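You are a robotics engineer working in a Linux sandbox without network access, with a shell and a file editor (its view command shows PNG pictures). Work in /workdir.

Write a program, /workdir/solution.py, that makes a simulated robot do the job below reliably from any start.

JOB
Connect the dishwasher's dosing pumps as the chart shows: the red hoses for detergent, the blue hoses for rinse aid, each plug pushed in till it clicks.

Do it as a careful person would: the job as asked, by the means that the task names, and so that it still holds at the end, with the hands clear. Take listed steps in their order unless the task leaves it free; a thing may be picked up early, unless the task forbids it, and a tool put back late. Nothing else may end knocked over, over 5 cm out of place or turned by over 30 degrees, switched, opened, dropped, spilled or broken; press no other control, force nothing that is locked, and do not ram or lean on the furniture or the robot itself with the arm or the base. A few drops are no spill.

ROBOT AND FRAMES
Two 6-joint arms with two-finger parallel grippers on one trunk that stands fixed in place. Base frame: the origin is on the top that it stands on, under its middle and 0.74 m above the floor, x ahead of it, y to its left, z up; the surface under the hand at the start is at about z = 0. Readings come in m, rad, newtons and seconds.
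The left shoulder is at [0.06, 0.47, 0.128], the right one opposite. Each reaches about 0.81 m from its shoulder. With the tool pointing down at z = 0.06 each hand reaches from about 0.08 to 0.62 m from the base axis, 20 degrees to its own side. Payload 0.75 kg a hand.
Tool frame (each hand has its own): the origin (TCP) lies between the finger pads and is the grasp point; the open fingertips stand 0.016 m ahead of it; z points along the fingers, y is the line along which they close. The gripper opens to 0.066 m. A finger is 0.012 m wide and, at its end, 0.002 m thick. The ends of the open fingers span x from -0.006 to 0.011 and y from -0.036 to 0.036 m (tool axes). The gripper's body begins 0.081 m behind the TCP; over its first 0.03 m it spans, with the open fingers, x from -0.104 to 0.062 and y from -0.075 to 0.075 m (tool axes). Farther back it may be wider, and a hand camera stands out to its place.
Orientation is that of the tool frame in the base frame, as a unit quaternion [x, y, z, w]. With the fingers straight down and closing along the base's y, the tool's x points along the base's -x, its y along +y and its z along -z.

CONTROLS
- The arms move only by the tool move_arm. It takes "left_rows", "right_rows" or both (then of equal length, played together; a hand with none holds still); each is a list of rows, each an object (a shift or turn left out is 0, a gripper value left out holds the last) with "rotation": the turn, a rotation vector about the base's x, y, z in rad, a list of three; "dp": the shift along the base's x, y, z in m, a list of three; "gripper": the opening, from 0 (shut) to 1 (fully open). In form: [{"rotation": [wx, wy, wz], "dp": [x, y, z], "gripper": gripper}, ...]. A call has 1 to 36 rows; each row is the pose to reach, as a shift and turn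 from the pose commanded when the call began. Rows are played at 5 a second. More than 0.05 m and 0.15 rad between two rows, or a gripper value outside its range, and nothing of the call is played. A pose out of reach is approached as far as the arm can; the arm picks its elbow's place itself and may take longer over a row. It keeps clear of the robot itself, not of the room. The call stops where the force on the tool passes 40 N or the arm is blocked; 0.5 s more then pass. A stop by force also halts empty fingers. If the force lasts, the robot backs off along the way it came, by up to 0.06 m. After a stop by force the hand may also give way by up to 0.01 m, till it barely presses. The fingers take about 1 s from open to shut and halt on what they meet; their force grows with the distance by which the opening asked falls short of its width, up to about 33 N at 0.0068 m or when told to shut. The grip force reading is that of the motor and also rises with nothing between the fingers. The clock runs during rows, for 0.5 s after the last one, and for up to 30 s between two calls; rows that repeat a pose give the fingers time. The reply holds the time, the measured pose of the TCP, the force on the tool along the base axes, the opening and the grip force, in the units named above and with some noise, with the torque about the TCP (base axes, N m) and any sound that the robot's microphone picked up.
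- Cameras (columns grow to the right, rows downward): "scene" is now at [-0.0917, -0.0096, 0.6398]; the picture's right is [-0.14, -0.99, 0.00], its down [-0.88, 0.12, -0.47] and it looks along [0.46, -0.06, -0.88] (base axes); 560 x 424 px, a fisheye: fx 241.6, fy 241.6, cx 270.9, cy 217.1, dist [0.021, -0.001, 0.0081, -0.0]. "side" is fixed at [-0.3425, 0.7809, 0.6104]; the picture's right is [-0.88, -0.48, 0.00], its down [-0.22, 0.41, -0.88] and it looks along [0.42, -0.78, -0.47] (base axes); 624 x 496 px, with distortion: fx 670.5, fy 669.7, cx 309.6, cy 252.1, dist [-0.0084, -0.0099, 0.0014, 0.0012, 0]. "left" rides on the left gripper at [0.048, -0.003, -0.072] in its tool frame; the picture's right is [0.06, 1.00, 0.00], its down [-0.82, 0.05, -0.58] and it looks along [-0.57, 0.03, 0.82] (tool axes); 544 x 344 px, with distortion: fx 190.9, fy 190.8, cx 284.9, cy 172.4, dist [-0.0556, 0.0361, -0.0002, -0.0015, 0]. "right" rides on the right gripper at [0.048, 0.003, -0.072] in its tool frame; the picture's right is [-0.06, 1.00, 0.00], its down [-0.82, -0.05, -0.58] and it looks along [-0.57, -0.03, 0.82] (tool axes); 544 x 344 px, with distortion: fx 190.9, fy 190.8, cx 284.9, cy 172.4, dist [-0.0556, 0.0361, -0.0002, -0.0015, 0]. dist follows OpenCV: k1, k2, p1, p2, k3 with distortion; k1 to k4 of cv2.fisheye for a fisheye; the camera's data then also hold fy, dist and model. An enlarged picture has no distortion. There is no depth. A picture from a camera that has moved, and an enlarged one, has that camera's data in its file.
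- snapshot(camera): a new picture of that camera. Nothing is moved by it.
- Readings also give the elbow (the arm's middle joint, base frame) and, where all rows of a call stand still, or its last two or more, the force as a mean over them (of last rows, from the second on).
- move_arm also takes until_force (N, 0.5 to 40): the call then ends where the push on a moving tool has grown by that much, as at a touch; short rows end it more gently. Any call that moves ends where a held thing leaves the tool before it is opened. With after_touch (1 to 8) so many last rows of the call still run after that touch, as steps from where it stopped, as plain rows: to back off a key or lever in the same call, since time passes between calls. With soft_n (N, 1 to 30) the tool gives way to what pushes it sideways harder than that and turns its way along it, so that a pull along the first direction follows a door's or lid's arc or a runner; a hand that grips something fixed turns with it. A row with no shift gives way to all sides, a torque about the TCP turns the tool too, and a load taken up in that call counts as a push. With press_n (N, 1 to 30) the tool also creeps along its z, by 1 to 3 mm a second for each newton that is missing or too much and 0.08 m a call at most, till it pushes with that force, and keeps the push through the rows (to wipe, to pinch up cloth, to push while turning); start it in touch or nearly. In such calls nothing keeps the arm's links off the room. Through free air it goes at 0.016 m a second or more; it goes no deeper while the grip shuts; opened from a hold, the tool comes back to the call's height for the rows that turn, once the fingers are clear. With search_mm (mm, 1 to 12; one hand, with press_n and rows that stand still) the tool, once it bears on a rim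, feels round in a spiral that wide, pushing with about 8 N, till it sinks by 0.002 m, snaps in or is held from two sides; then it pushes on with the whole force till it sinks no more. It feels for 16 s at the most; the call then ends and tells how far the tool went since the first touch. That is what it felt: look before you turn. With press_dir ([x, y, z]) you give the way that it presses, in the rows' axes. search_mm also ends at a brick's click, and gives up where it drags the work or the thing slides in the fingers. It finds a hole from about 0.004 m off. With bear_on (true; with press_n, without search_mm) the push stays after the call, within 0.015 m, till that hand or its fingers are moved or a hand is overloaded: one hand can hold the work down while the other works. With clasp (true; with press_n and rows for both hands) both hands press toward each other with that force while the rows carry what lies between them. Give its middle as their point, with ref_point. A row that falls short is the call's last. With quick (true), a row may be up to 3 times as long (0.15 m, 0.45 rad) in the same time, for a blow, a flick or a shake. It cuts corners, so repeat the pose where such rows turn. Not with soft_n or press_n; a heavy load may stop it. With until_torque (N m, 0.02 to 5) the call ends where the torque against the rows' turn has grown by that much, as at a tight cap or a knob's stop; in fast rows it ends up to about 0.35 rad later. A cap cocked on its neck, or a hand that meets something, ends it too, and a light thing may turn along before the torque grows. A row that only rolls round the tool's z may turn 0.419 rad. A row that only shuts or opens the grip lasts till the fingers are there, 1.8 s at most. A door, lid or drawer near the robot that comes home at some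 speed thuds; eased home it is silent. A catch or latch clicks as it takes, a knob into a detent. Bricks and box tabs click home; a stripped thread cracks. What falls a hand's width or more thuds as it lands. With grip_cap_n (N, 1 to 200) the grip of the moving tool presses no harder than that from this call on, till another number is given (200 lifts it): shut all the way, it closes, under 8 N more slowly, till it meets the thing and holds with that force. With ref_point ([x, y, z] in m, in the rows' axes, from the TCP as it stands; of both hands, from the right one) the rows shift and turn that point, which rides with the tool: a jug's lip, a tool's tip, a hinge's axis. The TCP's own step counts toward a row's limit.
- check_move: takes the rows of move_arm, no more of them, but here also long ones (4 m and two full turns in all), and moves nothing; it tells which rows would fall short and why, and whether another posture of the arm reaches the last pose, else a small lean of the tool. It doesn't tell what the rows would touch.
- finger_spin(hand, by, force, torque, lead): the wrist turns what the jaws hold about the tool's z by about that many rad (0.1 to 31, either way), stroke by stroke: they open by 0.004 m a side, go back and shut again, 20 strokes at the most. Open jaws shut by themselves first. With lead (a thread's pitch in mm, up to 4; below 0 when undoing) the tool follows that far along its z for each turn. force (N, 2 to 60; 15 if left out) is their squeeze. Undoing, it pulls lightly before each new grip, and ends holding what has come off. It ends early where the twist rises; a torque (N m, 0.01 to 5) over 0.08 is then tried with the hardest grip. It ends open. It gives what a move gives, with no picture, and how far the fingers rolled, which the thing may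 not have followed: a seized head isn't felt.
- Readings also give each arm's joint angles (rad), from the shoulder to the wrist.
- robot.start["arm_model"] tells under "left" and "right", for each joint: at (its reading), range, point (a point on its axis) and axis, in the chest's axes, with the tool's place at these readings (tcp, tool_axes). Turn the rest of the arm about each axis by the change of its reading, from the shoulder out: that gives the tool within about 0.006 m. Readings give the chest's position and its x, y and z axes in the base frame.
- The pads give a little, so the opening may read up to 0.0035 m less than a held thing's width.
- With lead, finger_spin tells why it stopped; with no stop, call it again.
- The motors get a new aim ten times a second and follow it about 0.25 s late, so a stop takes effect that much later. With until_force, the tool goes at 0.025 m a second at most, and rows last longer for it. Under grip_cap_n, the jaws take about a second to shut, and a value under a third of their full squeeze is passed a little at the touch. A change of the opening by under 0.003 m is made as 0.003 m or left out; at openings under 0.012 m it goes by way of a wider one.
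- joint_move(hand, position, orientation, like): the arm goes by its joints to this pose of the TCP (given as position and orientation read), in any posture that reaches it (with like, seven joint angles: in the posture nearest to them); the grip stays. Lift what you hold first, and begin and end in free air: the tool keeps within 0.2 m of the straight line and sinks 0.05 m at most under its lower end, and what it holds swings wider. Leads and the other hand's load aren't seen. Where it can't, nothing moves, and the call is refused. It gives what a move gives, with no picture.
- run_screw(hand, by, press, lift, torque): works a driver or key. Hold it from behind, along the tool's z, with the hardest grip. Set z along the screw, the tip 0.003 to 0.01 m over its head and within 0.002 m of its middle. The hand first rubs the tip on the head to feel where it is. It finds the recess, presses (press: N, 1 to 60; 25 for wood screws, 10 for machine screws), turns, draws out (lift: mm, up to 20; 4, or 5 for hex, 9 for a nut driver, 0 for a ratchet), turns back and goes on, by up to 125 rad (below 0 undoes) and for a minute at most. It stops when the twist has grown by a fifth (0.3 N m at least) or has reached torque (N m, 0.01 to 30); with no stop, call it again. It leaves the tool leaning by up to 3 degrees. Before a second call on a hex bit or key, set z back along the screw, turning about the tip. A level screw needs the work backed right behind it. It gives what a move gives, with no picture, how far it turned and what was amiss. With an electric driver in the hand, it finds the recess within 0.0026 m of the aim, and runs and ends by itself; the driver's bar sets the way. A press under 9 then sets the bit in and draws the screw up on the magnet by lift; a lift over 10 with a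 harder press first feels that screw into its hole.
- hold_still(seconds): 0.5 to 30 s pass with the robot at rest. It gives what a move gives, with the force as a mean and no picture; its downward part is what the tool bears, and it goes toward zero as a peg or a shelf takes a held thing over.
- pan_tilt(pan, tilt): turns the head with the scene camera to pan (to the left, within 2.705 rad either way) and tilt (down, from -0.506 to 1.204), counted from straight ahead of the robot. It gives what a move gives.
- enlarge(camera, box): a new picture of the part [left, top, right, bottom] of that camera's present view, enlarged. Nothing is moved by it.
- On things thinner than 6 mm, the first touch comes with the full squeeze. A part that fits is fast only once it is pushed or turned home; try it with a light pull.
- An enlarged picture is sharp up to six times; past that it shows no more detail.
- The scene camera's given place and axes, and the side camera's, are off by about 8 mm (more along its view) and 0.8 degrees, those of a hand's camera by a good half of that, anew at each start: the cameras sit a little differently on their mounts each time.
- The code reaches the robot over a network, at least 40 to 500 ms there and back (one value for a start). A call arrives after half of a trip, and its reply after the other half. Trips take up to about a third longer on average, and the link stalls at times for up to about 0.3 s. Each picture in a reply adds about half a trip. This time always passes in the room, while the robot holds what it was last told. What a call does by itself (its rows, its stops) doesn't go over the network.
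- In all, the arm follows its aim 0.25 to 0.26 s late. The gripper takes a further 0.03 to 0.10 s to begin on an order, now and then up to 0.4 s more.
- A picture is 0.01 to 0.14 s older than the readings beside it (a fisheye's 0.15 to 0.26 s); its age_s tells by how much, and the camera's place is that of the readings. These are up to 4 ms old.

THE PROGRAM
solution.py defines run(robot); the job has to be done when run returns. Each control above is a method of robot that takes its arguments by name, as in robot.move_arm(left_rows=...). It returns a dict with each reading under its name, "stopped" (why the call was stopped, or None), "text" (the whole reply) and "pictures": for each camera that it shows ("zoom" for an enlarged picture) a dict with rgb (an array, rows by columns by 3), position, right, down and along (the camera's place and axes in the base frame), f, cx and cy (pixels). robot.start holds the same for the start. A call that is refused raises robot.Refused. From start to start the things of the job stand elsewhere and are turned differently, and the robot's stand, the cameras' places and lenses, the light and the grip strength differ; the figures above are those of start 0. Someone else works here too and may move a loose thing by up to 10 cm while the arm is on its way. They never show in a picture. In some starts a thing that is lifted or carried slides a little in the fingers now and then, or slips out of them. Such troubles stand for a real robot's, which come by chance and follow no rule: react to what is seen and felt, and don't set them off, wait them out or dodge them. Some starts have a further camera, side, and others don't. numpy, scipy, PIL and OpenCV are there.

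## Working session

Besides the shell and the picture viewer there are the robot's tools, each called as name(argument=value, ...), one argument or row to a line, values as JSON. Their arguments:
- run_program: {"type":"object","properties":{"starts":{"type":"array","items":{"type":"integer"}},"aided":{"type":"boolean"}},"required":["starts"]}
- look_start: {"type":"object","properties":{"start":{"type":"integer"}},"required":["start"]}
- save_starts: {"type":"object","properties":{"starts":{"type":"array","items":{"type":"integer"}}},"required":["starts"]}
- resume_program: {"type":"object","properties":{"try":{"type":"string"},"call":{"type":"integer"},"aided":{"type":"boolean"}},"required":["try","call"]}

Start 0 reads:
t: 0.0
left_position: [0.3087, 0.1739, 0.2681]
left_orientation: [0.0, 1.0, 0.004, -0.004]
left_wrist_force: [-0.3, -0.3, 1.2]
left_torque: [0.04, -0.02, 0.0]
left_width: 0.0661
left_finger_force: 0.2
left_joint angles: [0.871, 0.113, 0.0, 1.297, 0.0, 1.744, 0.871]
left_elbow: [0.12, 0.3992, 0.4192]
right_position: [0.2851, -0.055, 0.2788]
right_orientation: [0.0, 1.0, -0.006, -0.004]
right_wrist_force: [-0.4, -1.8, -0.5]
right_torque: [0.02, -0.01, -0.02]
right_width: 0.0661
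right_finger_force: 0.0
right_joint angles: [1.073, 0.513, 0.0, 0.651, 0.002, 1.991, 1.072]
right_elbow: [0.155, -0.2951, 0.3599]
chest position: [0.0001, -0.0, 0.1278]
chest axes: [[1.0, 0.0, 0.0], [0.0, 1.0, 0.0], [0.0, 0.0, 1.0]]
head pan, tilt: [-0.14, 1.086]
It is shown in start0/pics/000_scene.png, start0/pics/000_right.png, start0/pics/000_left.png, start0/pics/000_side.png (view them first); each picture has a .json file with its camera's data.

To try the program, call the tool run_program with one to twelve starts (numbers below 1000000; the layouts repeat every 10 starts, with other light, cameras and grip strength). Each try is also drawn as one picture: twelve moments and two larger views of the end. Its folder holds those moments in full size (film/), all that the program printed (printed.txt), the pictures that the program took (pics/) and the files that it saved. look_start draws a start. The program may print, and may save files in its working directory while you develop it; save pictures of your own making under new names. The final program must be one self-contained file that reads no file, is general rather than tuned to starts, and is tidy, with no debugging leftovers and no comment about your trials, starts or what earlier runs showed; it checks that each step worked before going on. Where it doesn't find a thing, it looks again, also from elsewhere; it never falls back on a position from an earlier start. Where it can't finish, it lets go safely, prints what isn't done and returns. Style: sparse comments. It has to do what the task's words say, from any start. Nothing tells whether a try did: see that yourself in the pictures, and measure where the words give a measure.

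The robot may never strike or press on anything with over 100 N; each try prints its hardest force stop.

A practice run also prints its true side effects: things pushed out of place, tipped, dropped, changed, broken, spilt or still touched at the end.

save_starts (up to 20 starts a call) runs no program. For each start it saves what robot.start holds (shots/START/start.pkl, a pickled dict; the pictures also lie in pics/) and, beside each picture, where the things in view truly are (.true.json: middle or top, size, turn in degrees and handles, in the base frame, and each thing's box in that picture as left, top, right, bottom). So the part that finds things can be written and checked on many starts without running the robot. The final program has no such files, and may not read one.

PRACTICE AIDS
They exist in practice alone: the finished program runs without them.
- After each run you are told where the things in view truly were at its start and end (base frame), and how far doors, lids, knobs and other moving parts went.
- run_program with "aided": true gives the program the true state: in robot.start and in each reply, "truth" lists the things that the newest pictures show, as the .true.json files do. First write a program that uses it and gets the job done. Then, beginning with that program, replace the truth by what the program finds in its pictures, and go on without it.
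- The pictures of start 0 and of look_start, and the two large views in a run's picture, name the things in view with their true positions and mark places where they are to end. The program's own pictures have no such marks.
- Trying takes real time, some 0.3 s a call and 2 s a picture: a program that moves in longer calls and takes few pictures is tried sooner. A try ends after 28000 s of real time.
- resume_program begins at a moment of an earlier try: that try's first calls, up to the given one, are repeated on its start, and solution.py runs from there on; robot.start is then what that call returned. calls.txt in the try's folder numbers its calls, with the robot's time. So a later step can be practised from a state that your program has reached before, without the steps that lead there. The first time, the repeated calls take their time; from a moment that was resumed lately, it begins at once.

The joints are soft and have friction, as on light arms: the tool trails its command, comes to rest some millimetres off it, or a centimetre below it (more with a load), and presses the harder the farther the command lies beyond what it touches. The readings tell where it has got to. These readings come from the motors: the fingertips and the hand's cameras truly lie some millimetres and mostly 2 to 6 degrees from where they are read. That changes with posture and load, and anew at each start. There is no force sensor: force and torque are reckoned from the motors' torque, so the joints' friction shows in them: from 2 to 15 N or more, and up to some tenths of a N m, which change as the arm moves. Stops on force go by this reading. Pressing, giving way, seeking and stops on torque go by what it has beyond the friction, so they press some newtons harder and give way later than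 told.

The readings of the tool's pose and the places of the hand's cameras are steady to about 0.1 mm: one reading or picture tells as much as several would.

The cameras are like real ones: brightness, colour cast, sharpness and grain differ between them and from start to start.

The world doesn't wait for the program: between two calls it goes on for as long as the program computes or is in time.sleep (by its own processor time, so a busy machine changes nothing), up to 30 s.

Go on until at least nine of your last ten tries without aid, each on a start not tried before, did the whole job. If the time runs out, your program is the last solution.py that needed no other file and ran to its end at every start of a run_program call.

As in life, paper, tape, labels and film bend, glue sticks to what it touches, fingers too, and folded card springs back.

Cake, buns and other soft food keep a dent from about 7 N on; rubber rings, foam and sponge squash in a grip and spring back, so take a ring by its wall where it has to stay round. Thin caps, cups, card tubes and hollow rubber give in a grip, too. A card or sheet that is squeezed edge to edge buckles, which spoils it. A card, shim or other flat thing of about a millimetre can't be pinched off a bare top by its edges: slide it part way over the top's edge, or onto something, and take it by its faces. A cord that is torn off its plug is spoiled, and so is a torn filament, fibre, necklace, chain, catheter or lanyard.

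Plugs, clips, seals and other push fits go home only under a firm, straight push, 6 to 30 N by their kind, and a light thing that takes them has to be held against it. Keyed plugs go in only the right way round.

```bash
cd /workdir; ls -laR . | head -50; cat start0/pics/*.json; nproc; free -g; python3 -c "import cv2, scipy, numpy; print(cv2.__version__, scipy.__version__, numpy.__version__)"
```

```text
.:
total 16
drwxr-xr-x  4 agent agent 4096 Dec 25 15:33 .
drwxr-xr-x 22 root  root  4096 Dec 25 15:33 ..
drwxr-xr-x  2 agent agent 4096 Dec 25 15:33 pics
drwxr-xr-x  3 agent agent 4096 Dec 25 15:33 start0

./pics:
total 8
drwxr-xr-x 2 agent agent 4096 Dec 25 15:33 .
drwxr-xr-x 4 agent agent 4096 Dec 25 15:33 ..

./start0:
total 12
drwxr-xr-x 3 agent agent 4096 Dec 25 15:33 .
drwxr-xr-x 4 agent agent 4096 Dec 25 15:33 ..
drwxr-xr-x 2 agent agent 4096 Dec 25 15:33 pics

./start0/pics:
total 1384
drwxr-xr-x 2 agent agent   4096 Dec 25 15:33 .
drwxr-xr-x 3 agent agent   4096 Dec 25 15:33 ..
-rw-r--r-- 1 agent agent    277 Jan  1  1970 000_left.json
-rw-r--r-- 1 agent agent 297887 Jan  1  1970 000_left.png
-rw-r--r-- 1 agent agent    279 Jan  1  1970 000_right.json
-rw-r--r-- 1 agent agent 258995 Jan  1  1970 000_right.png
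-rw-r--r-- 1 agent agent    271 Jan  1  1970 000_scene.json
-rw-r--r-- 1 agent agent 375462 Jan  1  1970 000_scene.png
-rw-r--r-- 1 agent agent    278 Jan  1  1970 000_side.json
-rw-r--r-- 1 agent agent 451896 Jan  1  1970 000_side.png
{"position": [0.2624, 0.1718, 0.3392], "right": [-0.059, 0.9982, 0.0104], "down": [0.8202, 0.0426, 0.5705], "along": [0.5691, 0.0421, -0.8212], "f": 190.9, "cx": 284.9, "cy": 172.4, "fy": 190.8, "dist": [-0.0556, 0.0361, -0.0002, -0.0015, 0], "model": "radial", "age_s": 0.013}{"position": [0.2374, -0.0506, 0.3504], "right": [0.0596, 0.9982, -0.011], "down": [0.8208, -0.0427, 0.5697], "along": [0.5682, -0.043, -0.8217], "f": 190.9, "cx": 284.9, "cy": 172.4, "fy": 190.8, "dist": [-0.0556, 0.0361, -0.0002, -0.0015, 0], "model": "radial", "age_s": 0.016}{"position": [-0.0917, -0.0096, 0.6398], "right": [-0.1387, -0.9903, 0.0], "down": [-0.876, 0.1227, -0.4665], "along": [0.462, -0.0647, -0.8845], "f": 241.6, "cx": 270.9, "cy": 217.1, "fy": 241.6, "dist": [0.021, -0.001, 0.0081, -0.0], "model": "fisheye", "age_s": 0.184}{"position": [-0.3425, 0.7809, 0.6104], "right": [-0.8791, -0.4766, 0.0], "down": [-0.2237, 0.4126, -0.883], "along": [0.4208, -0.7763, -0.4693], "f": 670.5, "cx": 309.6, "cy": 252.1, "fy": 669.7, "dist": [-0.0084, -0.0099, 0.0014, 0.0012, 0], "model": "radial", "age_s": 0.072}2
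               total        used        free      shared  buff/cache   available
Mem:               3           0           3           0           0           3
Swap:              0           0           0
4.12.0 1.16.1 2.3.5
```

View /workdir/start0/pics/000_scene.png

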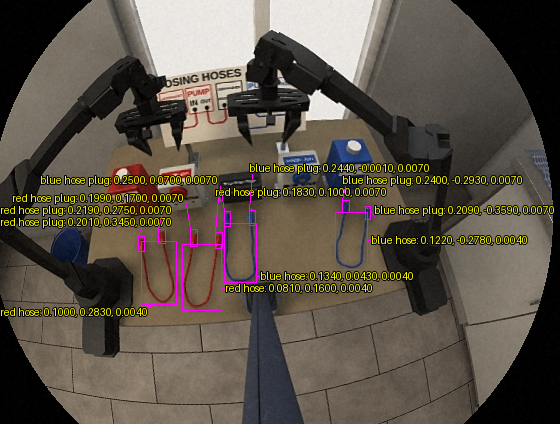

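View /workdir/start0/pics/000_right.png

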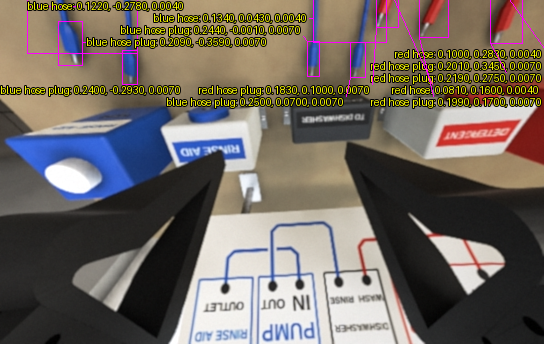

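View /workdir/start0/pics/000_left.png

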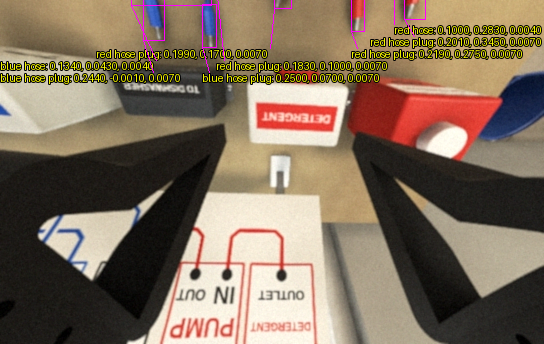

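View /workdir/start0/pics/000_side.png

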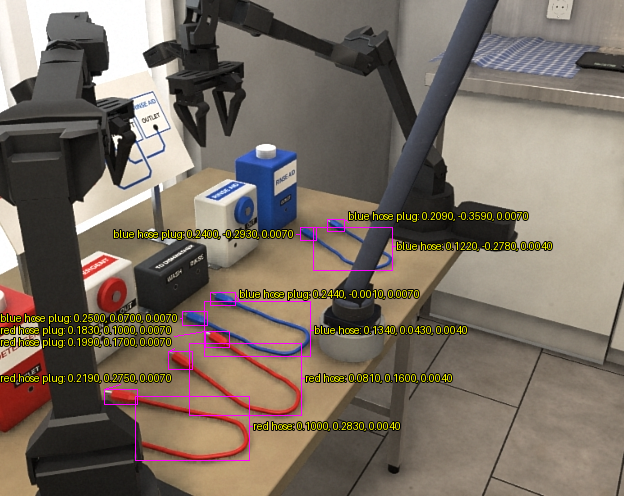

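save_starts(
  starts=[0,1,2,3,4,5,6,7,8,9,10,11,12,13,14,15,16,17,18,19],
)

```text
shots/0: start.pkl, pics/000_scene.true.json, pics/000_right.true.json, pics/000_left.true.json, pics/000_side.true.json
shots/1: start.pkl, pics/000_scene.true.json, pics/000_right.true.json, pics/000_left.true.json, pics/000_side.true.json
shots/2: start.pkl, pics/000_scene.true.json, pics/000_right.true.json, pics/000_left.true.json, pics/000_side.true.json
shots/3: start.pkl, pics/000_scene.true.json, pics/000_right.true.json, pics/000_left.true.json, pics/000_side.true.json
shots/4: start.pkl, pics/000_scene.true.json, pics/000_right.true.json, pics/000_left.true.json, pics/000_side.true.json
shots/5: start.pkl, pics/000_scene.true.json, pics/000_right.true.json, pics/000_left.true.json, pics/000_side.true.json
shots/6: start.pkl, pics/000_scene.true.json, pics/000_right.true.json, pics/000_left.true.json, pics/000_side.true.json
shots/7: start.pkl, pics/000_scene.true.json, pics/000_right.true.json, pics/000_left.true.json, pics/000_side.true.json
shots/8: start.pkl, pics/000_scene.true.json, pics/000_right.true.json, pics/000_left.true.json, pics/000_side.true.json
shots/9: start.pkl, pics/000_scene.true.json, pics/000_right.true.json, pics/000_left.true.json, pics/000_side.true.json
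shots/10: start.pkl, pics/000_scene.true.json, pics/000_right.true.json, pics/000_left.true.json, pics/000_side.true.json
shots/11: start.pkl, pics/000_scene.true.json, pics/000_right.true.json, pics/000_left.true.json, pics/000_side.true.json
shots/12: start.pkl, pics/000_scene.true.json, pics/000_right.true.json, pics/000_left.true.json, pics/000_side.true.json
shots/13: start.pkl, pics/000_scene.true.json, pics/000_right.true.json, pics/000_left.true.json, pics/000_side.true.json
shots/14: start.pkl, pics/000_scene.true.json, pics/000_right.true.json, pics/000_left.true.json, pics/000_side.true.json
shots/15: start.pkl, pics/000_scene.true.json, pics/000_right.true.json, pics/000_left.true.json, pics/000_side.true.json
shots/16: start.pkl, pics/000_scene.true.json, pics/000_right.true.json, pics/000_left.true.json, pics/000_side.true.json
shots/17: start.pkl, pics/000_scene.true.json, pics/000_right.true.json, pics/000_left.true.json, pics/000_side.true.json
shots/18: start.pkl, pics/000_scene.true.json, pics/000_right.true.json, pics/000_left.true.json, pics/000_side.true.json
shots/19: start.pkl, pics/000_scene.true.json, pics/000_right.true.json, pics/000_left.true.json, pics/000_side.true.json
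```

```bash
cd /workdir; ls shots/0 shots/0/pics; cat shots/0/pics/000_scene.true.json; echo; python3 -c "
import pickle
d=pickle.load(open('shots/0/start.pkl','rb'))
for k,v in d.items():
    if k=='pictures':
        for c,p in v.items(): print(c,{kk:(vv if kk!='rgb' else vv.shape) for kk,vv in p.items()})
    else: print(k,':',v)
"
```

```text
shots/0:
pics
start.pkl

shots/0/pics:
000_left.json
000_left.png
000_left.true.json
000_right.json
000_right.png
000_right.true.json
000_scene.json
000_scene.png
000_scene.true.json
000_side.json
000_side.png
000_side.true.json
{"time_s": 0.0, "things": [{"name": "red hose", "centre": [0.1, 0.283, 0.004], "corners": [[0.024, 0.283, 0.003], [0.038, 0.244, 0.003], [0.197, 0.27, 0.007], [0.18, 0.34, 0.007]], "top_z": 0.007, "box": [141, 241, 176, 304]}, {"name": "red hose plug", "centre": [0.201, 0.345, 0.007], "size": [0.016, 0.016, 0.048], "yaw": -76.0, "tilt": 90, "foot_top_z": [-0.003, 0.018], "box": [138, 236, 144, 251]}, {"name": "red hose plug", "centre": [0.219, 0.275, 0.007], "size": [0.016, 0.016, 0.048], "yaw": -76.0, "tilt": 90, "foot_top_z": [-0.003, 0.018], "box": [158, 229, 165, 243]}, {"name": "red hose", "centre": [0.081, 0.16, 0.004], "corners": [[0.012, 0.146, 0.003], [0.162, 0.105, 0.007], [0.178, 0.175, 0.007], [0.013, 0.194, 0.003]], "top_z": 0.007, "box": [182, 244, 221, 310]}, {"name": "red hose plug", "centre": [0.199, 0.17, 0.007], "size": [0.016, 0.016, 0.048], "yaw": -103.0, "tilt": 90, "foot_top_z": [-0.003, 0.018], "box": [190, 229, 197, 246]}, {"name": "red hose plug", "centre": [0.183, 0.1, 0.007], "size": [0.016, 0.016, 0.048], "yaw": -103.0, "tilt": 90, "foot_top_z": [-0.003, 0.018], "box": [215, 232, 222, 248]}, {"name": "blue hose", "centre": [0.122, -0.278, 0.004], "corners": [[0.053, -0.284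, 0.003], [0.189, -0.349, 0.007], [0.22, -0.284, 0.007], [0.075, -0.225, 0.003]], "top_z": 0.007, "box": [335, 212, 367, 269]}, {"name": "blue hose plug", "centre": [0.24, -0.293, 0.007], "size": [0.016, 0.016, 0.048], "yaw": -115.0, "tilt": 90, "foot_top_z": [-0.003, 0.018], "box": [342, 200, 349, 212]}, {"name": "blue hose plug", "centre": [0.209, -0.359, 0.007], "size": [0.016, 0.016, 0.048], "yaw": -115.0, "tilt": 90, "foot_top_z": [-0.003, 0.018], "box": [365, 206, 370, 219]}, {"name": "blue hose", "centre": [0.134, 0.043, 0.004], "corners": [[0.072, 0.012, 0.003], [0.222, 0.0, 0.007], [0.228, 0.072, 0.007], [0.072, 0.076, 0.003]], "top_z": 0.007, "box": [224, 223, 256, 282]}, {"name": "blue hose plug", "centre": [0.25, 0.07, 0.007], "size": [0.016, 0.016, 0.048], "yaw": -94.0, "tilt": 90, "foot_top_z": [-0.003, 0.018], "box": [224, 211, 230, 226]}, {"name": "blue hose plug", "centre": [0.244, -0.001, 0.007], "size": [0.016, 0.016, 0.048], "yaw": -94.0, "tilt": 90, "foot_top_z": [-0.003, 0.018], "box": [249, 210, 255, 225]}]}
stopped : None
text : t: 0.0
left_position: [0.3087, 0.1739, 0.2681]
left_orientation: [0.0, 1.0, 0.004, -0.004]
left_wrist_force: [-0.3, -0.3, 1.2]
left_torque: [0.04, -0.02, 0.0]
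left_width: 0.0661
left_finger_force: 0.2
left_joint angles: [0.871, 0.113, 0.0, 1.297, 0.0, 1.744, 0.871]
left_elbow: [0.12, 0.3992, 0.4192]
right_position: [0.2851, -0.055, 0.2788]
right_orientation: [0.0, 1.0, -0.006, -0.004]
right_wrist_force: [-0.4, -1.8, -0.5]
right_torque: [0.02, -0.01, -0.02]
right_width: 0.0661
right_finger_force: 0.0
right_joint angles: [1.073, 0.513, 0.0, 0.651, 0.002, 1.991, 1.072]
right_elbow: [0.155, -0.2951, 0.3599]
chest position: [0.0001, -0.0, 0.1278]
chest axes: [[1.0, 0.0, 0.0], [0.0, 1.0, 0.0], [0.0, 0.0, 1.0]]
head pan, tilt: [-0.14, 1.086]
t : 0.0
left_position : [0.3087, 0.1739, 0.2681]
left_orientation : [0.0, 1.0, 0.004, -0.004]
left_wrist_force : [-0.3, -0.3, 1.2]
left_torque : [0.04, -0.02, 0.0]
left_width : 0.0661
left_finger_force : 0.2
left_joint angles : [0.871, 0.113, 0.0, 1.297, 0.0, 1.744, 0.871]
left_elbow : [0.12, 0.3992, 0.4192]
right_position : [0.2851, -0.055, 0.2788]
right_orientation : [0.0, 1.0, -0.006, -0.004]
right_wrist_force : [-0.4, -1.8, -0.5]
right_torque : [0.02, -0.01, -0.02]
right_width : 0.0661
right_finger_force : 0.0
right_joint angles : [1.073, 0.513, 0.0, 0.651, 0.002, 1.991, 1.072]
right_elbow : [0.155, -0.2951, 0.3599]
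chest position : [0.0001, -0.0, 0.1278]
chest axes : [[1.0, 0.0, 0.0], [0.0, 1.0, 0.0], [0.0, 0.0, 1.0]]
head pan, tilt : [-0.14, 1.086]
scene {'position': array([-0.0917, -0.0096,  0.6398]), 'right': array([-0.1387, -0.9903,  0.    ]), 'down': array([-0.876 ,  0.1227, -0.4665]), 'along': array([ 0.462 , -0.0647, -0.8845]), 'f': 241.6, 'cx': 270.9, 'cy': 217.1, 'fy': 241.6, 'dist': array([ 0.021 , -0.001 ,  0.0081, -0.    ]), 'model': 'fisheye', 'age_s': 0.184, 'rgb': (424, 560, 3)}
right {'position': array([ 0.2374, -0.0506,  0.3504]), 'right': array([ 0.0596,  0.9982, -0.011 ]), 'down': array([ 0.8208, -0.0427,  0.5697]), 'along': array([ 0.5682, -0.043 , -0.8217]), 'f': 190.9, 'cx': 284.9, 'cy': 172.4, 'fy': 190.8, 'dist': array([-0.0556,  0.0361, -0.0002, -0.0015,  0.    ]), 'model': 'radial', 'age_s': 0.016, 'rgb': (344, 544, 3)}
left {'position': array([0.2624, 0.1718, 0.3392]), 'right': array([-0.059 ,  0.9982,  0.0104]), 'down': array([0.8202, 0.0426, 0.5705]), 'along': array([ 0.5691,  0.0421, -0.8212]), 'f': 190.9, 'cx': 284.9, 'cy': 172.4, 'fy': 190.8, 'dist': array([-0.0556,  0.0361, -0.0002, -0.0015,  0.    ]), 'model': 'radial', 'age_s': 0.013, 'rgb': (344, 544, 3)}
side {'position': array([-0.3425,  0.7809,  0.6104]), 'right': array([-0.8791, -0.4766,  0.    ]), 'down': array([-0.2237,  0.4126, -0.883 ]), 'along': array([ 0.4208, -0.7763, -0.4693]), 'f': 670.5, 'cx': 309.6, 'cy': 252.1, 'fy': 669.7, 'dist': array([-0.0084, -0.0099,  0.0014,  0.0012,  0.    ]), 'model': 'radial', 'age_s': 0.072, 'rgb': (496, 624, 3)}
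arm_model : {'left': {'at': [0.87162, 0.11292, 0.0, 1.29591, -0.00017, 1.74411, 0.87022], 'range': [[-3.05433, 3.05433], [-1.81514, 1.22173], [0.0, 0.0], [0.03491, 3.10669], [-3.05433, 3.05433], [-1.8326, 2.19911], [-3.05433, 3.05433]], 'point': [[0.06, 0.47, -0.048], [0.06, 0.47, 0.0], [0.06, 0.47, 0.0], [0.1198, 0.3988, 0.2914], [0.2469, 0.2478, 0.3237], [0.3104, 0.1722, 0.3398], [0.3096, 0.1731, 0.2351]], 'axis': [[0.0, 0.0, -1.0], [0.7654, 0.6436, 0.0], [0.0, 0.0, 0.0], [0.7654, 0.6436, 0.0], [-0.6352, 0.7554, -0.1613], [0.7654, 0.6436, 0.0001], [0.0071, -0.0087, 0.9999]], 'slides': [False, False, False, False, False, False, False], 'tcp': [0.309, 0.174, 0.1401], 'tool_axes': [[-1.0, 0.0005, 0.0064], [0.0006, 1.0, 0.0087], [-0.0064, 0.0087, -0.9999]]}, 'right': {'at': [1.0732, 0.51382, 0.0, 0.65048, 0.00105, 1.99177, 1.07216], 'range': [[-3.05433, 3.05433], [-1.81514, 1.22173], [0.0, 0.0], [0.03491, 3.10669], [-3.05433, 3.05433], [-1.8326, 2.19911], [-3.05433, 3.05433]], 'point': [[0.06, -0.47, -0.048], [0.06, -0.47, 0.0], [0.06, -0.47, 0.0], [0.1551, -0.2949, 0.232], [0.2428, -0.1334, 0.3111], [0.2867, -0.0527, 0.3506], [0.2859, -0.054, 0.2459]], 'axis': [[0.0, 0.0, 1.0], [-0.8787, 0.4774, 0.0], [0.0, 0.0, 0.0], [-0.8787, 0.4774, 0.0], [0.4385, 0.8071, 0.3954], [-0.8789, 0.477, 0.0009], [-0.0077, -0.0122, -0.9999]], 'slides': [False, False, False, False, False, False, False], 'tcp': [0.2852, -0.0552, 0.1509], 'tool_axes': [[-1.0, -0.0005, 0.0069], [-0.0006, 0.9999, -0.0122], [-0.0069, -0.0122, -0.9999]]}}
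```

```bash
cd /workdir; python3 -c "
import pickle, cv2, numpy as np
ims=[]
for s in range(10):
    d=pickle.load(open(f'shots/{s}/start.pkl','rb'))
    print(s, {c:(p['rgb'].shape, round(p['f'],1), p.get('model'), p['position']) for c,p in d['pictures'].items()})
    ims.append(cv2.resize(d['pictures']['scene']['rgb'],(560,424)))
ims+= [np.zeros_like(ims[0])]*2
M=np.vstack([np.hstack(ims[i*3:i*3+3]) for i in range(4)])
cv2.imwrite('pics/m_scene.png',M[...,::-1])
"
```

```text
0 {'scene': ((424, 560, 3), 241.6, 'fisheye', array([-0.0917, -0.0096,  0.6398])), 'right': ((344, 544, 3), 190.9, 'radial', array([ 0.2374, -0.0506,  0.3504])), 'left': ((344, 544, 3), 190.9, 'radial', array([0.2624, 0.1718, 0.3392])), 'side': ((496, 624, 3), 670.5, 'radial', array([-0.3425,  0.7809,  0.6104]))}
1 {'scene': ((424, 560, 3), 241.6, 'fisheye', array([-0.1073,  0.0281,  0.6324])), 'right': ((344, 544, 3), 190.9, 'radial', array([ 0.3032, -0.0573,  0.3138])), 'left': ((344, 544, 3), 190.9, 'radial', array([0.2649, 0.1673, 0.3162])), 'side': ((496, 624, 3), 670.5, 'radial', array([-0.6718,  1.0258,  0.8273]))}
2 {'scene': ((424, 560, 3), 241.6, 'fisheye', array([-0.1083, -0.03  ,  0.6324])), 'right': ((344, 544, 3), 190.9, 'radial', array([ 0.2899, -0.1066,  0.3148])), 'left': ((344, 544, 3), 190.9, 'radial', array([0.2644, 0.1683, 0.3416])), 'side': ((496, 624, 3), 449.3, 'radial', array([-1.2707,  0.9056,  0.3787]))}
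3 {'scene': ((424, 560, 3), 241.6, 'fisheye', array([-0.1084,  0.0301,  0.6324])), 'right': ((344, 544, 3), 190.9, 'radial', array([ 0.2867, -0.1147,  0.3149])), 'left': ((344, 544, 3), 190.9, 'radial', array([0.2586, 0.1775, 0.316 ])), 'side': ((496, 624, 3), 481.4, 'radial', array([-0.9134,  0.9816,  0.7093]))}
4 {'scene': ((424, 560, 3), 241.6, 'fisheye', array([-0.1005,  0.0044,  0.6324])), 'right': ((344, 544, 3), 190.9, 'radial', array([ 0.2959, -0.0819,  0.3148])), 'left': ((344, 544, 3), 190.9, 'radial', array([0.2995, 0.2312, 0.3156])), 'side': ((496, 624, 3), 456.8, 'radial', array([-0.9689,  0.9986,  0.6146]))}
5 {'scene': ((424, 560, 3), 241.6, 'fisheye', array([-0.1029,  0.0271,  0.6349])), 'right': ((344, 544, 3), 190.9, 'radial', array([ 0.2957, -0.0872,  0.3144])), 'left': ((344, 544, 3), 190.9, 'radial', array([0.2388, 0.2041, 0.3768])), 'side': ((496, 624, 3), 474.0, 'radial', array([-0.9394,  0.9379,  0.7898]))}
6 {'scene': ((424, 560, 3), 241.6, 'fisheye', array([-0.1026,  0.0321,  0.6371])), 'right': ((344, 544, 3), 190.9, 'radial', array([ 0.3037, -0.058 ,  0.3136])), 'left': ((344, 544, 3), 190.9, 'radial', array([0.2495, 0.1905, 0.3616])), 'side': ((496, 624, 3), 450.0, 'radial', array([-1.0859,  1.0061,  0.4894]))}
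7 {'scene': ((424, 560, 3), 241.6, 'fisheye', array([-0.0981,  0.0204,  0.6366])), 'right': ((344, 544, 3), 190.9, 'radial', array([ 0.2975, -0.0836,  0.3149])), 'left': ((344, 544, 3), 190.9, 'radial', array([0.2971, 0.2323, 0.3161])), 'side': ((496, 624, 3), 451.3, 'radial', array([-1.3703,  0.8691,  0.5028]))}
8 {'scene': ((424, 560, 3), 241.6, 'fisheye', array([-0.087 , -0.0116,  0.6444])), 'right': ((344, 544, 3), 190.9, 'radial', array([ 0.3015, -0.0663,  0.3144])), 'left': ((344, 544, 3), 190.9, 'radial', array([0.2657, 0.1638, 0.3483])), 'side': ((496, 624, 3), 451.3, 'radial', array([-1.1149,  0.9725,  0.5354]))}
9 {'scene': ((424, 560, 3), 241.6, 'fisheye', array([-0.0925,  0.035 ,  0.6467])), 'right': ((344, 544, 3), 190.9, 'radial', array([ 0.2961, -0.0818,  0.3147])), 'left': ((344, 544, 3), 190.9, 'radial', array([0.2601, 0.1758, 0.316 ])), 'side': ((496, 624, 3), 339.1, 'radial', array([-0.993 ,  0.6392,  0.4328]))}
```

View /workdir/pics/m_scene.png

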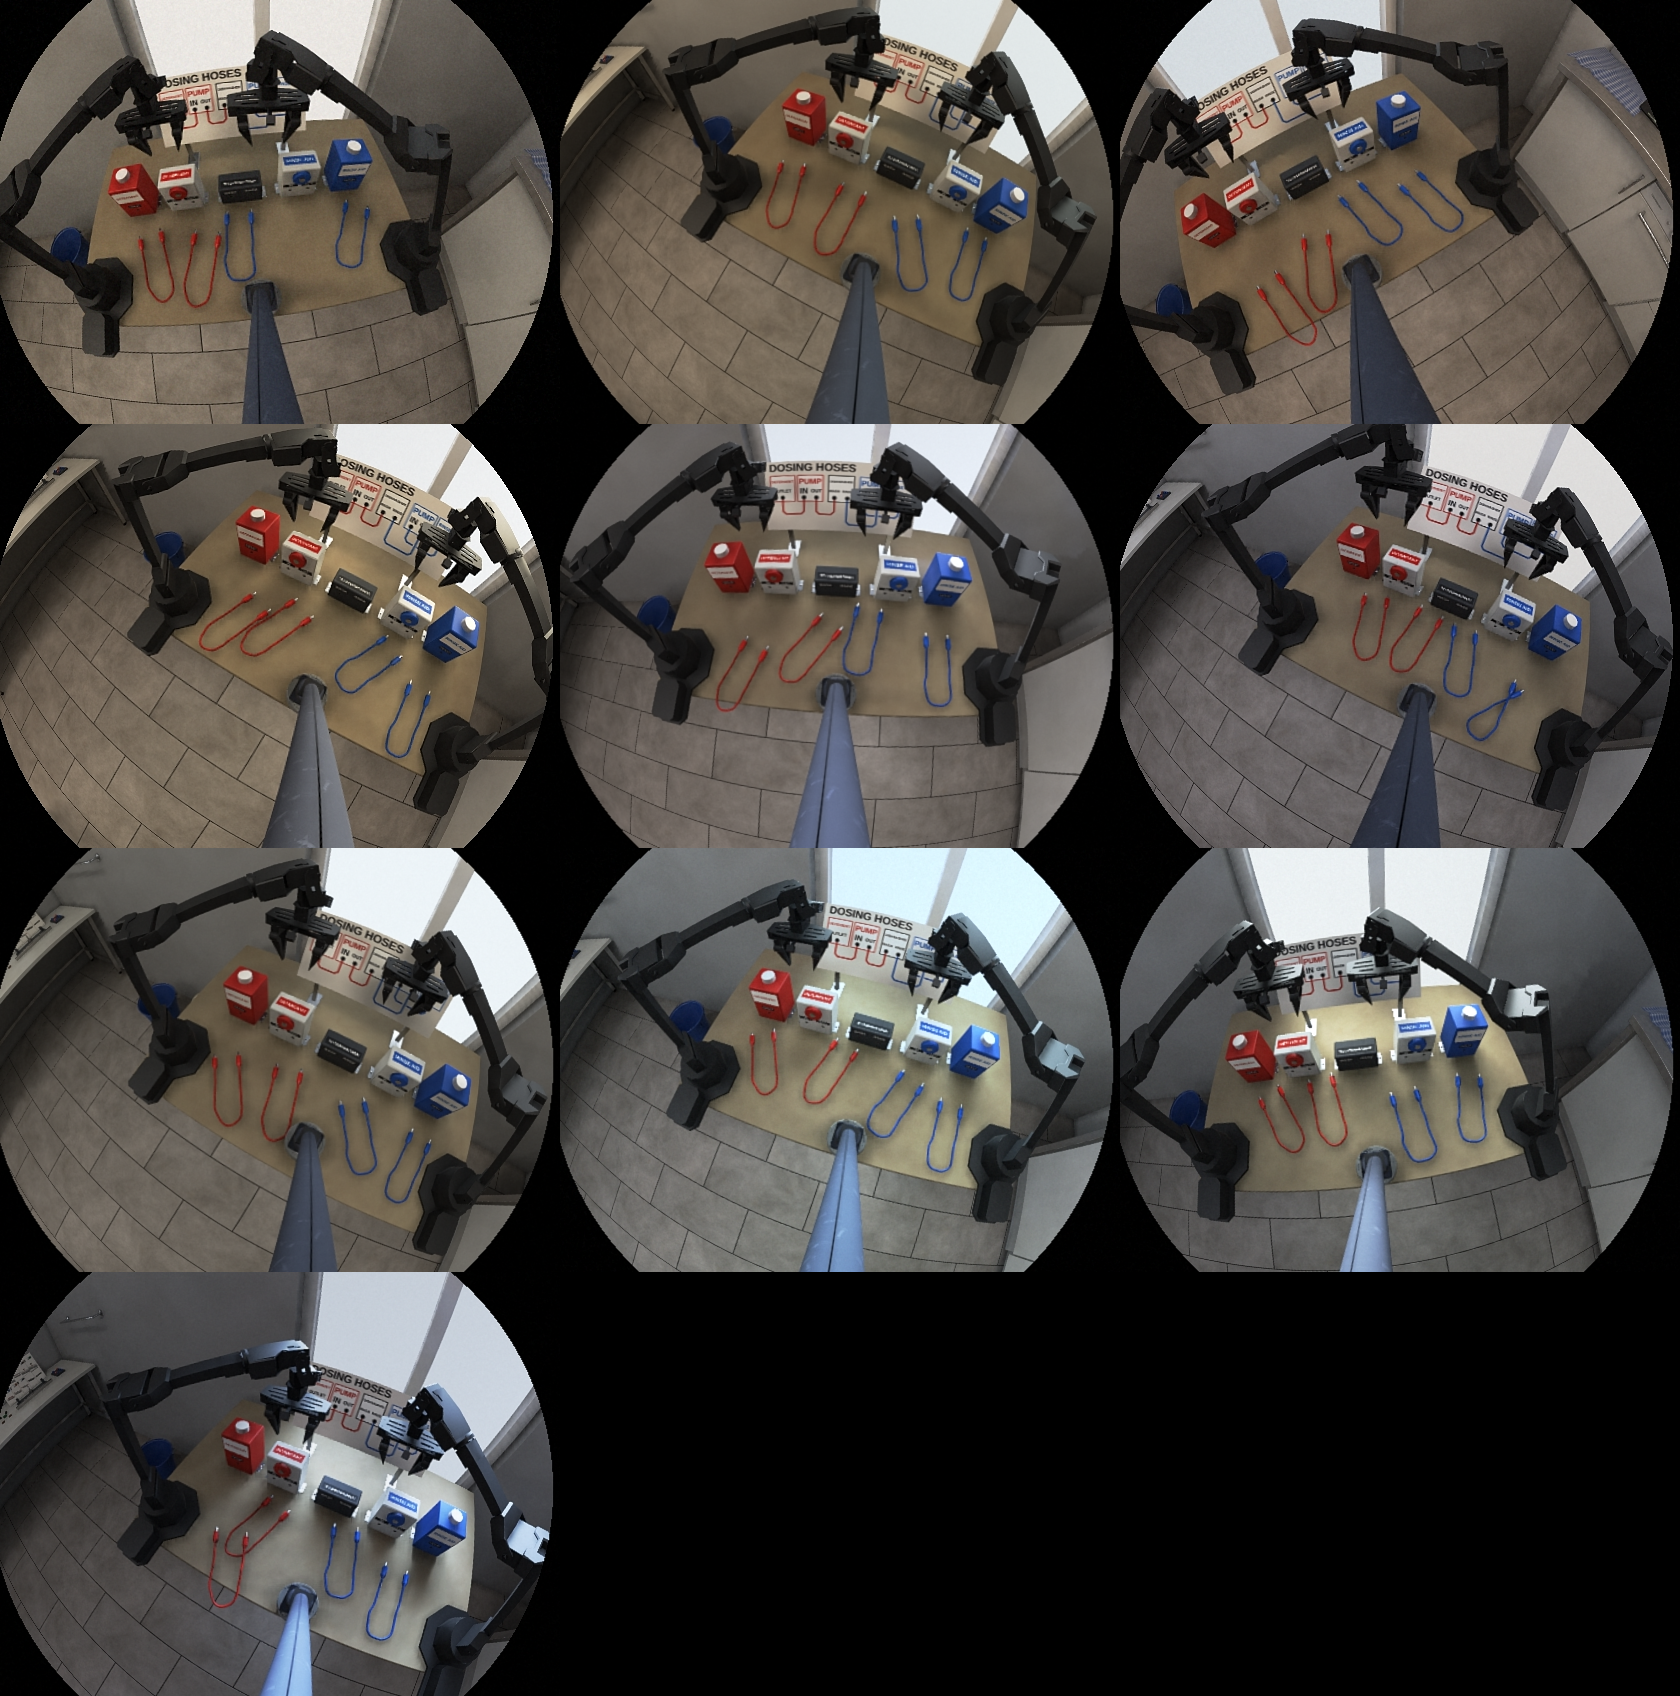

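```bash
cd /workdir; python3 -c "
import pickle, cv2, numpy as np, json
ims=[]
for s in range(10,20):
    d=pickle.load(open(f'shots/{s}/start.pkl','rb'))
    print(s, {c:(p['rgb'].shape, round(p['f'],1), p.get('model')) for c,p in d['pictures'].items()}, d['head pan, tilt'])
    ims.append(cv2.resize(d['pictures']['scene']['rgb'],(560,424)))
ims+= [np.zeros_like(ims[0])]*2
M=np.vstack([np.hstack(ims[i*3:i*3+3]) for i in range(4)])
cv2.imwrite('pics/m_scene2.png',M[...,::-1])
for s in range(20):
    t=json.load(open(f'shots/{s}/pics/000_scene.true.json'))
    print(s,[(x['name'][0],x['centre'][:2],x['yaw']) for x in t['things'] if 'plug' in x['name']], set(x['name'] for x in t['things'])-{'red hose','blue hose','red hose plug','blue hose plug'})
"
```

```text
10 {'scene': ((424, 560, 3), 241.6, 'fisheye'), 'right': ((344, 544, 3), 190.9, 'radial'), 'left': ((344, 544, 3), 190.9, 'radial'), 'side': ((496, 624, 3), 348.5, 'radial')} [-0.054, 0.983]
11 {'scene': ((424, 560, 3), 241.6, 'fisheye'), 'right': ((344, 544, 3), 190.9, 'radial'), 'left': ((344, 544, 3), 190.9, 'radial'), 'side': ((496, 624, 3), 670.5, 'radial')} [-0.265, 1.201]
12 {'scene': ((424, 560, 3), 241.6, 'fisheye'), 'right': ((344, 544, 3), 190.9, 'radial'), 'left': ((344, 544, 3), 190.9, 'radial'), 'side': ((496, 624, 3), 359.4, 'radial')} [-0.34, 1.201]
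13 {'scene': ((424, 560, 3), 241.6, 'fisheye'), 'right': ((344, 544, 3), 190.9, 'radial'), 'left': ((344, 544, 3), 190.9, 'radial'), 'side': ((496, 624, 3), 670.5, 'radial')} [-0.351, 1.012]
14 {'scene': ((424, 560, 3), 241.6, 'fisheye'), 'right': ((344, 544, 3), 190.9, 'radial'), 'left': ((344, 544, 3), 190.9, 'radial'), 'side': ((496, 624, 3), 438.6, 'radial')} [0.164, 1.073]
15 {'scene': ((424, 560, 3), 241.6, 'fisheye'), 'right': ((344, 544, 3), 190.9, 'radial'), 'left': ((344, 544, 3), 190.9, 'radial'), 'side': ((496, 624, 3), 459.5, 'radial')} [-0.007, 1.005]
16 {'scene': ((424, 560, 3), 241.6, 'fisheye'), 'right': ((344, 544, 3), 190.9, 'radial'), 'left': ((344, 544, 3), 190.9, 'radial'), 'side': ((496, 624, 3), 670.5, 'radial')} [0.068, 1.105]
17 {'scene': ((424, 560, 3), 241.6, 'fisheye'), 'right': ((344, 544, 3), 190.9, 'radial'), 'left': ((344, 544, 3), 190.9, 'radial'), 'side': ((496, 624, 3), 670.5, 'radial')} [-0.185, 0.829]
18 {'scene': ((424, 560, 3), 241.6, 'fisheye'), 'right': ((344, 544, 3), 190.9, 'radial'), 'left': ((344, 544, 3), 190.9, 'radial'), 'side': ((496, 624, 3), 670.5, 'radial')} [-0.339, 1.201]
19 {'scene': ((424, 560, 3), 241.6, 'fisheye'), 'right': ((344, 544, 3), 190.9, 'radial'), 'left': ((344, 544, 3), 190.9, 'radial'), 'side': ((496, 624, 3), 546.0, 'radial')} [-0.274, 1.201]
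0 [('r', [0.201, 0.345], -76.0), ('r', [0.219, 0.275], -76.0), ('r', [0.199, 0.17], -103.0), ('r', [0.183, 0.1], -103.0), ('b', [0.24, -0.293], -115.0), ('b', [0.209, -0.359], -115.0), ('b', [0.25, 0.07], -94.0), ('b', [0.244, -0.001], -94.0)] set()
1 [('r', [0.184, 0.352], -73.0), ('r', [0.205, 0.283], -73.0), ('r', [0.197, 0.154], -89.0), ('r', [0.198, 0.082], -89.0), ('b', [0.242, -0.247], -90.0), ('b', [0.243, -0.319], -90.0), ('b', [0.171, -0.031], -60.0), ('b', [0.207, -0.094], -60.0)] set()
2 [('r', [0.091, 0.282], -79.0), ('r', [0.106, 0.211], -79.0), ('r', [0.16, 0.104], -110.0), ('r', [0.135, 0.036], -110.0), ('b', [0.159, -0.218], -78.0), ('b', [0.174, -0.288], -78.0), ('b', [0.216, -0.049], -79.0), ('b', [0.23, -0.119], -79.0)] set()
3 [('r', [0.168, 0.278], -110.0), ('r', [0.143, 0.21], -110.0), ('r', [0.215, 0.162], -113.0), ('r', [0.187, 0.095], -113.0), ('b', [0.159, -0.255], -90.0), ('b', [0.159, -0.327], -90.0), ('b', [0.252, -0.126], -120.0), ('b', [0.216, -0.188], -120.0)] set()
4 [('r', [0.124, 0.274], -111.0), ('r', [0.098, 0.207], -111.0), ('r', [0.214, 0.067], -123.0), ('r', [0.175, 0.007], -123.0), ('b', [0.173, -0.253], -92.0), ('b', [0.171, -0.324], -92.0), ('b', [0.254, -0.045], -101.0), ('b', [0.24, -0.116], -101.0)] set()
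5 [('r', [0.225, 0.274], -73.0), ('r', [0.247, 0.205], -73.0), ('r', [0.26, 0.105], -96.0), ('r', [0.252, 0.033], -96.0), ('b', [0.158, -0.24], 84.0), ('b', [0.143, -0.26], 42.0), ('b', [0.249, -0.016], -77.0), ('b', [0.254, -0.084], -76.0)] set()
6 [('r', [0.081, 0.336], -55.0), ('r', [0.123, 0.277], -54.0), ('r', [0.143, 0.164], -74.0), ('r', [0.163, 0.094], -74.0), ('b', [0.156, -0.276], -94.0), ('b', [0.151, -0.348], -94.0), ('b', [0.134, -0.051], -55.0), ('b', [0.175, -0.11], -55.0)] set()
7 [('r', [0.208, 0.377], -62.0), ('r', [0.241, 0.313], -62.0), ('r', [0.269, 0.118], -105.0), ('r', [0.251, 0.049], -105.0), ('b', [0.175, -0.241], -92.0), ('b', [0.172, -0.313], -92.0), ('b', [0.23, -0.102], -111.0), ('b', [0.204, -0.169], -111.0)] set()
8 [('r', [0.221, 0.333], -62.0), ('r', [0.254, 0.27], -62.0), ('r', [0.257, 0.172], -79.0), ('r', [0.271, 0.101], -79.0), ('b', [0.216, -0.272], -102.0), ('b', [0.201, -0.342], -102.0), ('b', [0.183, -0.068], -83.0), ('b', [0.191, -0.14], -83.0)] set()
9 [('r', [0.067, 0.284], -62.0), ('r', [0.095, 0.202], -66.0), ('r', [0.236, 0.208], -106.0), ('r', [0.216, 0.139], -106.0), ('b', [0.187, -0.19], -88.0), ('b', [0.189, -0.262], -88.0), ('b', [0.236, -0.009], -76.0), ('b', [0.254, -0.079], -76.0)] set()
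10 [('r', [0.201, 0.345], -76.0), ('r', [0.218, 0.275], -76.0), ('r', [0.199, 0.17], -103.0), ('r', [0.183, 0.1], -103.0), ('b', [0.24, -0.293], -115.0), ('b', [0.209, -0.359], -115.0), ('b', [0.25, 0.071], -94.0), ('b', [0.244, -0.001], -94.0)] set()
11 [('r', [0.184, 0.352], -73.0), ('r', [0.205, 0.283], -73.0), ('r', [0.197, 0.154], -89.0), ('r', [0.198, 0.082], -89.0), ('b', [0.242, -0.247], -90.0), ('b', [0.243, -0.319], -90.0), ('b', [0.171, -0.031], -60.0), ('b', [0.207, -0.094], -60.0)] set()
12 [('r', [0.091, 0.282], -79.0), ('r', [0.106, 0.211], -79.0), ('r', [0.16, 0.104], -110.0), ('r', [0.135, 0.036], -110.0), ('b', [0.159, -0.218], -78.0), ('b', [0.174, -0.288], -78.0), ('b', [0.216, -0.049], -79.0), ('b', [0.23, -0.119], -79.0)] set()
13 [('r', [0.168, 0.277], -110.0), ('r', [0.143, 0.21], -110.0), ('r', [0.215, 0.162], -113.0), ('r', [0.187, 0.095], -113.0), ('b', [0.159, -0.255], -90.0), ('b', [0.159, -0.327], -90.0), ('b', [0.252, -0.126], -120.0), ('b', [0.216, -0.188], -120.0)] set()
14 [('r', [0.124, 0.274], -111.0), ('r', [0.098, 0.207], -111.0), ('r', [0.214, 0.067], -123.0), ('r', [0.175, 0.007], -123.0), ('b', [0.173, -0.253], -92.0), ('b', [0.171, -0.325], -92.0), ('b', [0.254, -0.045], -101.0), ('b', [0.24, -0.116], -101.0)] set()
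15 [('r', [0.225, 0.274], -73.0), ('r', [0.247, 0.205], -73.0), ('r', [0.26, 0.105], -96.0), ('r', [0.252, 0.033], -96.0), ('b', [0.158, -0.24], 84.0), ('b', [0.143, -0.26], 42.0), ('b', [0.249, -0.016], -77.0), ('b', [0.254, -0.084], -76.0)] set()
16 [('r', [0.081, 0.336], -55.0), ('r', [0.123, 0.277], -54.0), ('r', [0.143, 0.164], -74.0), ('r', [0.163, 0.094], -74.0), ('b', [0.156, -0.276], -94.0), ('b', [0.151, -0.348], -94.0), ('b', [0.134, -0.051], -55.0), ('b', [0.175, -0.11], -55.0)] set()
17 [('r', [0.208, 0.377], -62.0), ('r', [0.241, 0.313], -62.0), ('r', [0.269, 0.118], -105.0), ('r', [0.251, 0.049], -105.0), ('b', [0.175, -0.241], -92.0), ('b', [0.172, -0.313], -92.0), ('b', [0.23, -0.102], -111.0), ('b', [0.204, -0.169], -111.0)] set()
18 [('r', [0.221, 0.333], -62.0), ('r', [0.255, 0.27], -62.0), ('r', [0.257, 0.172], -79.0), ('r', [0.271, 0.101], -79.0), ('b', [0.216, -0.272], -102.0), ('b', [0.201, -0.343], -102.0), ('b', [0.183, -0.068], -83.0), ('b', [0.191, -0.14], -83.0)] set()
19 [('r', [0.067, 0.284], -62.0), ('r', [0.094, 0.202], -66.0), ('r', [0.236, 0.208], -106.0), ('r', [0.216, 0.139], -106.0), ('b', [0.187, -0.19], -88.0), ('b', [0.189, -0.262], -88.0), ('b', [0.236, -0.009], -76.0), ('b', [0.254, -0.079], -76.0)] set()
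```

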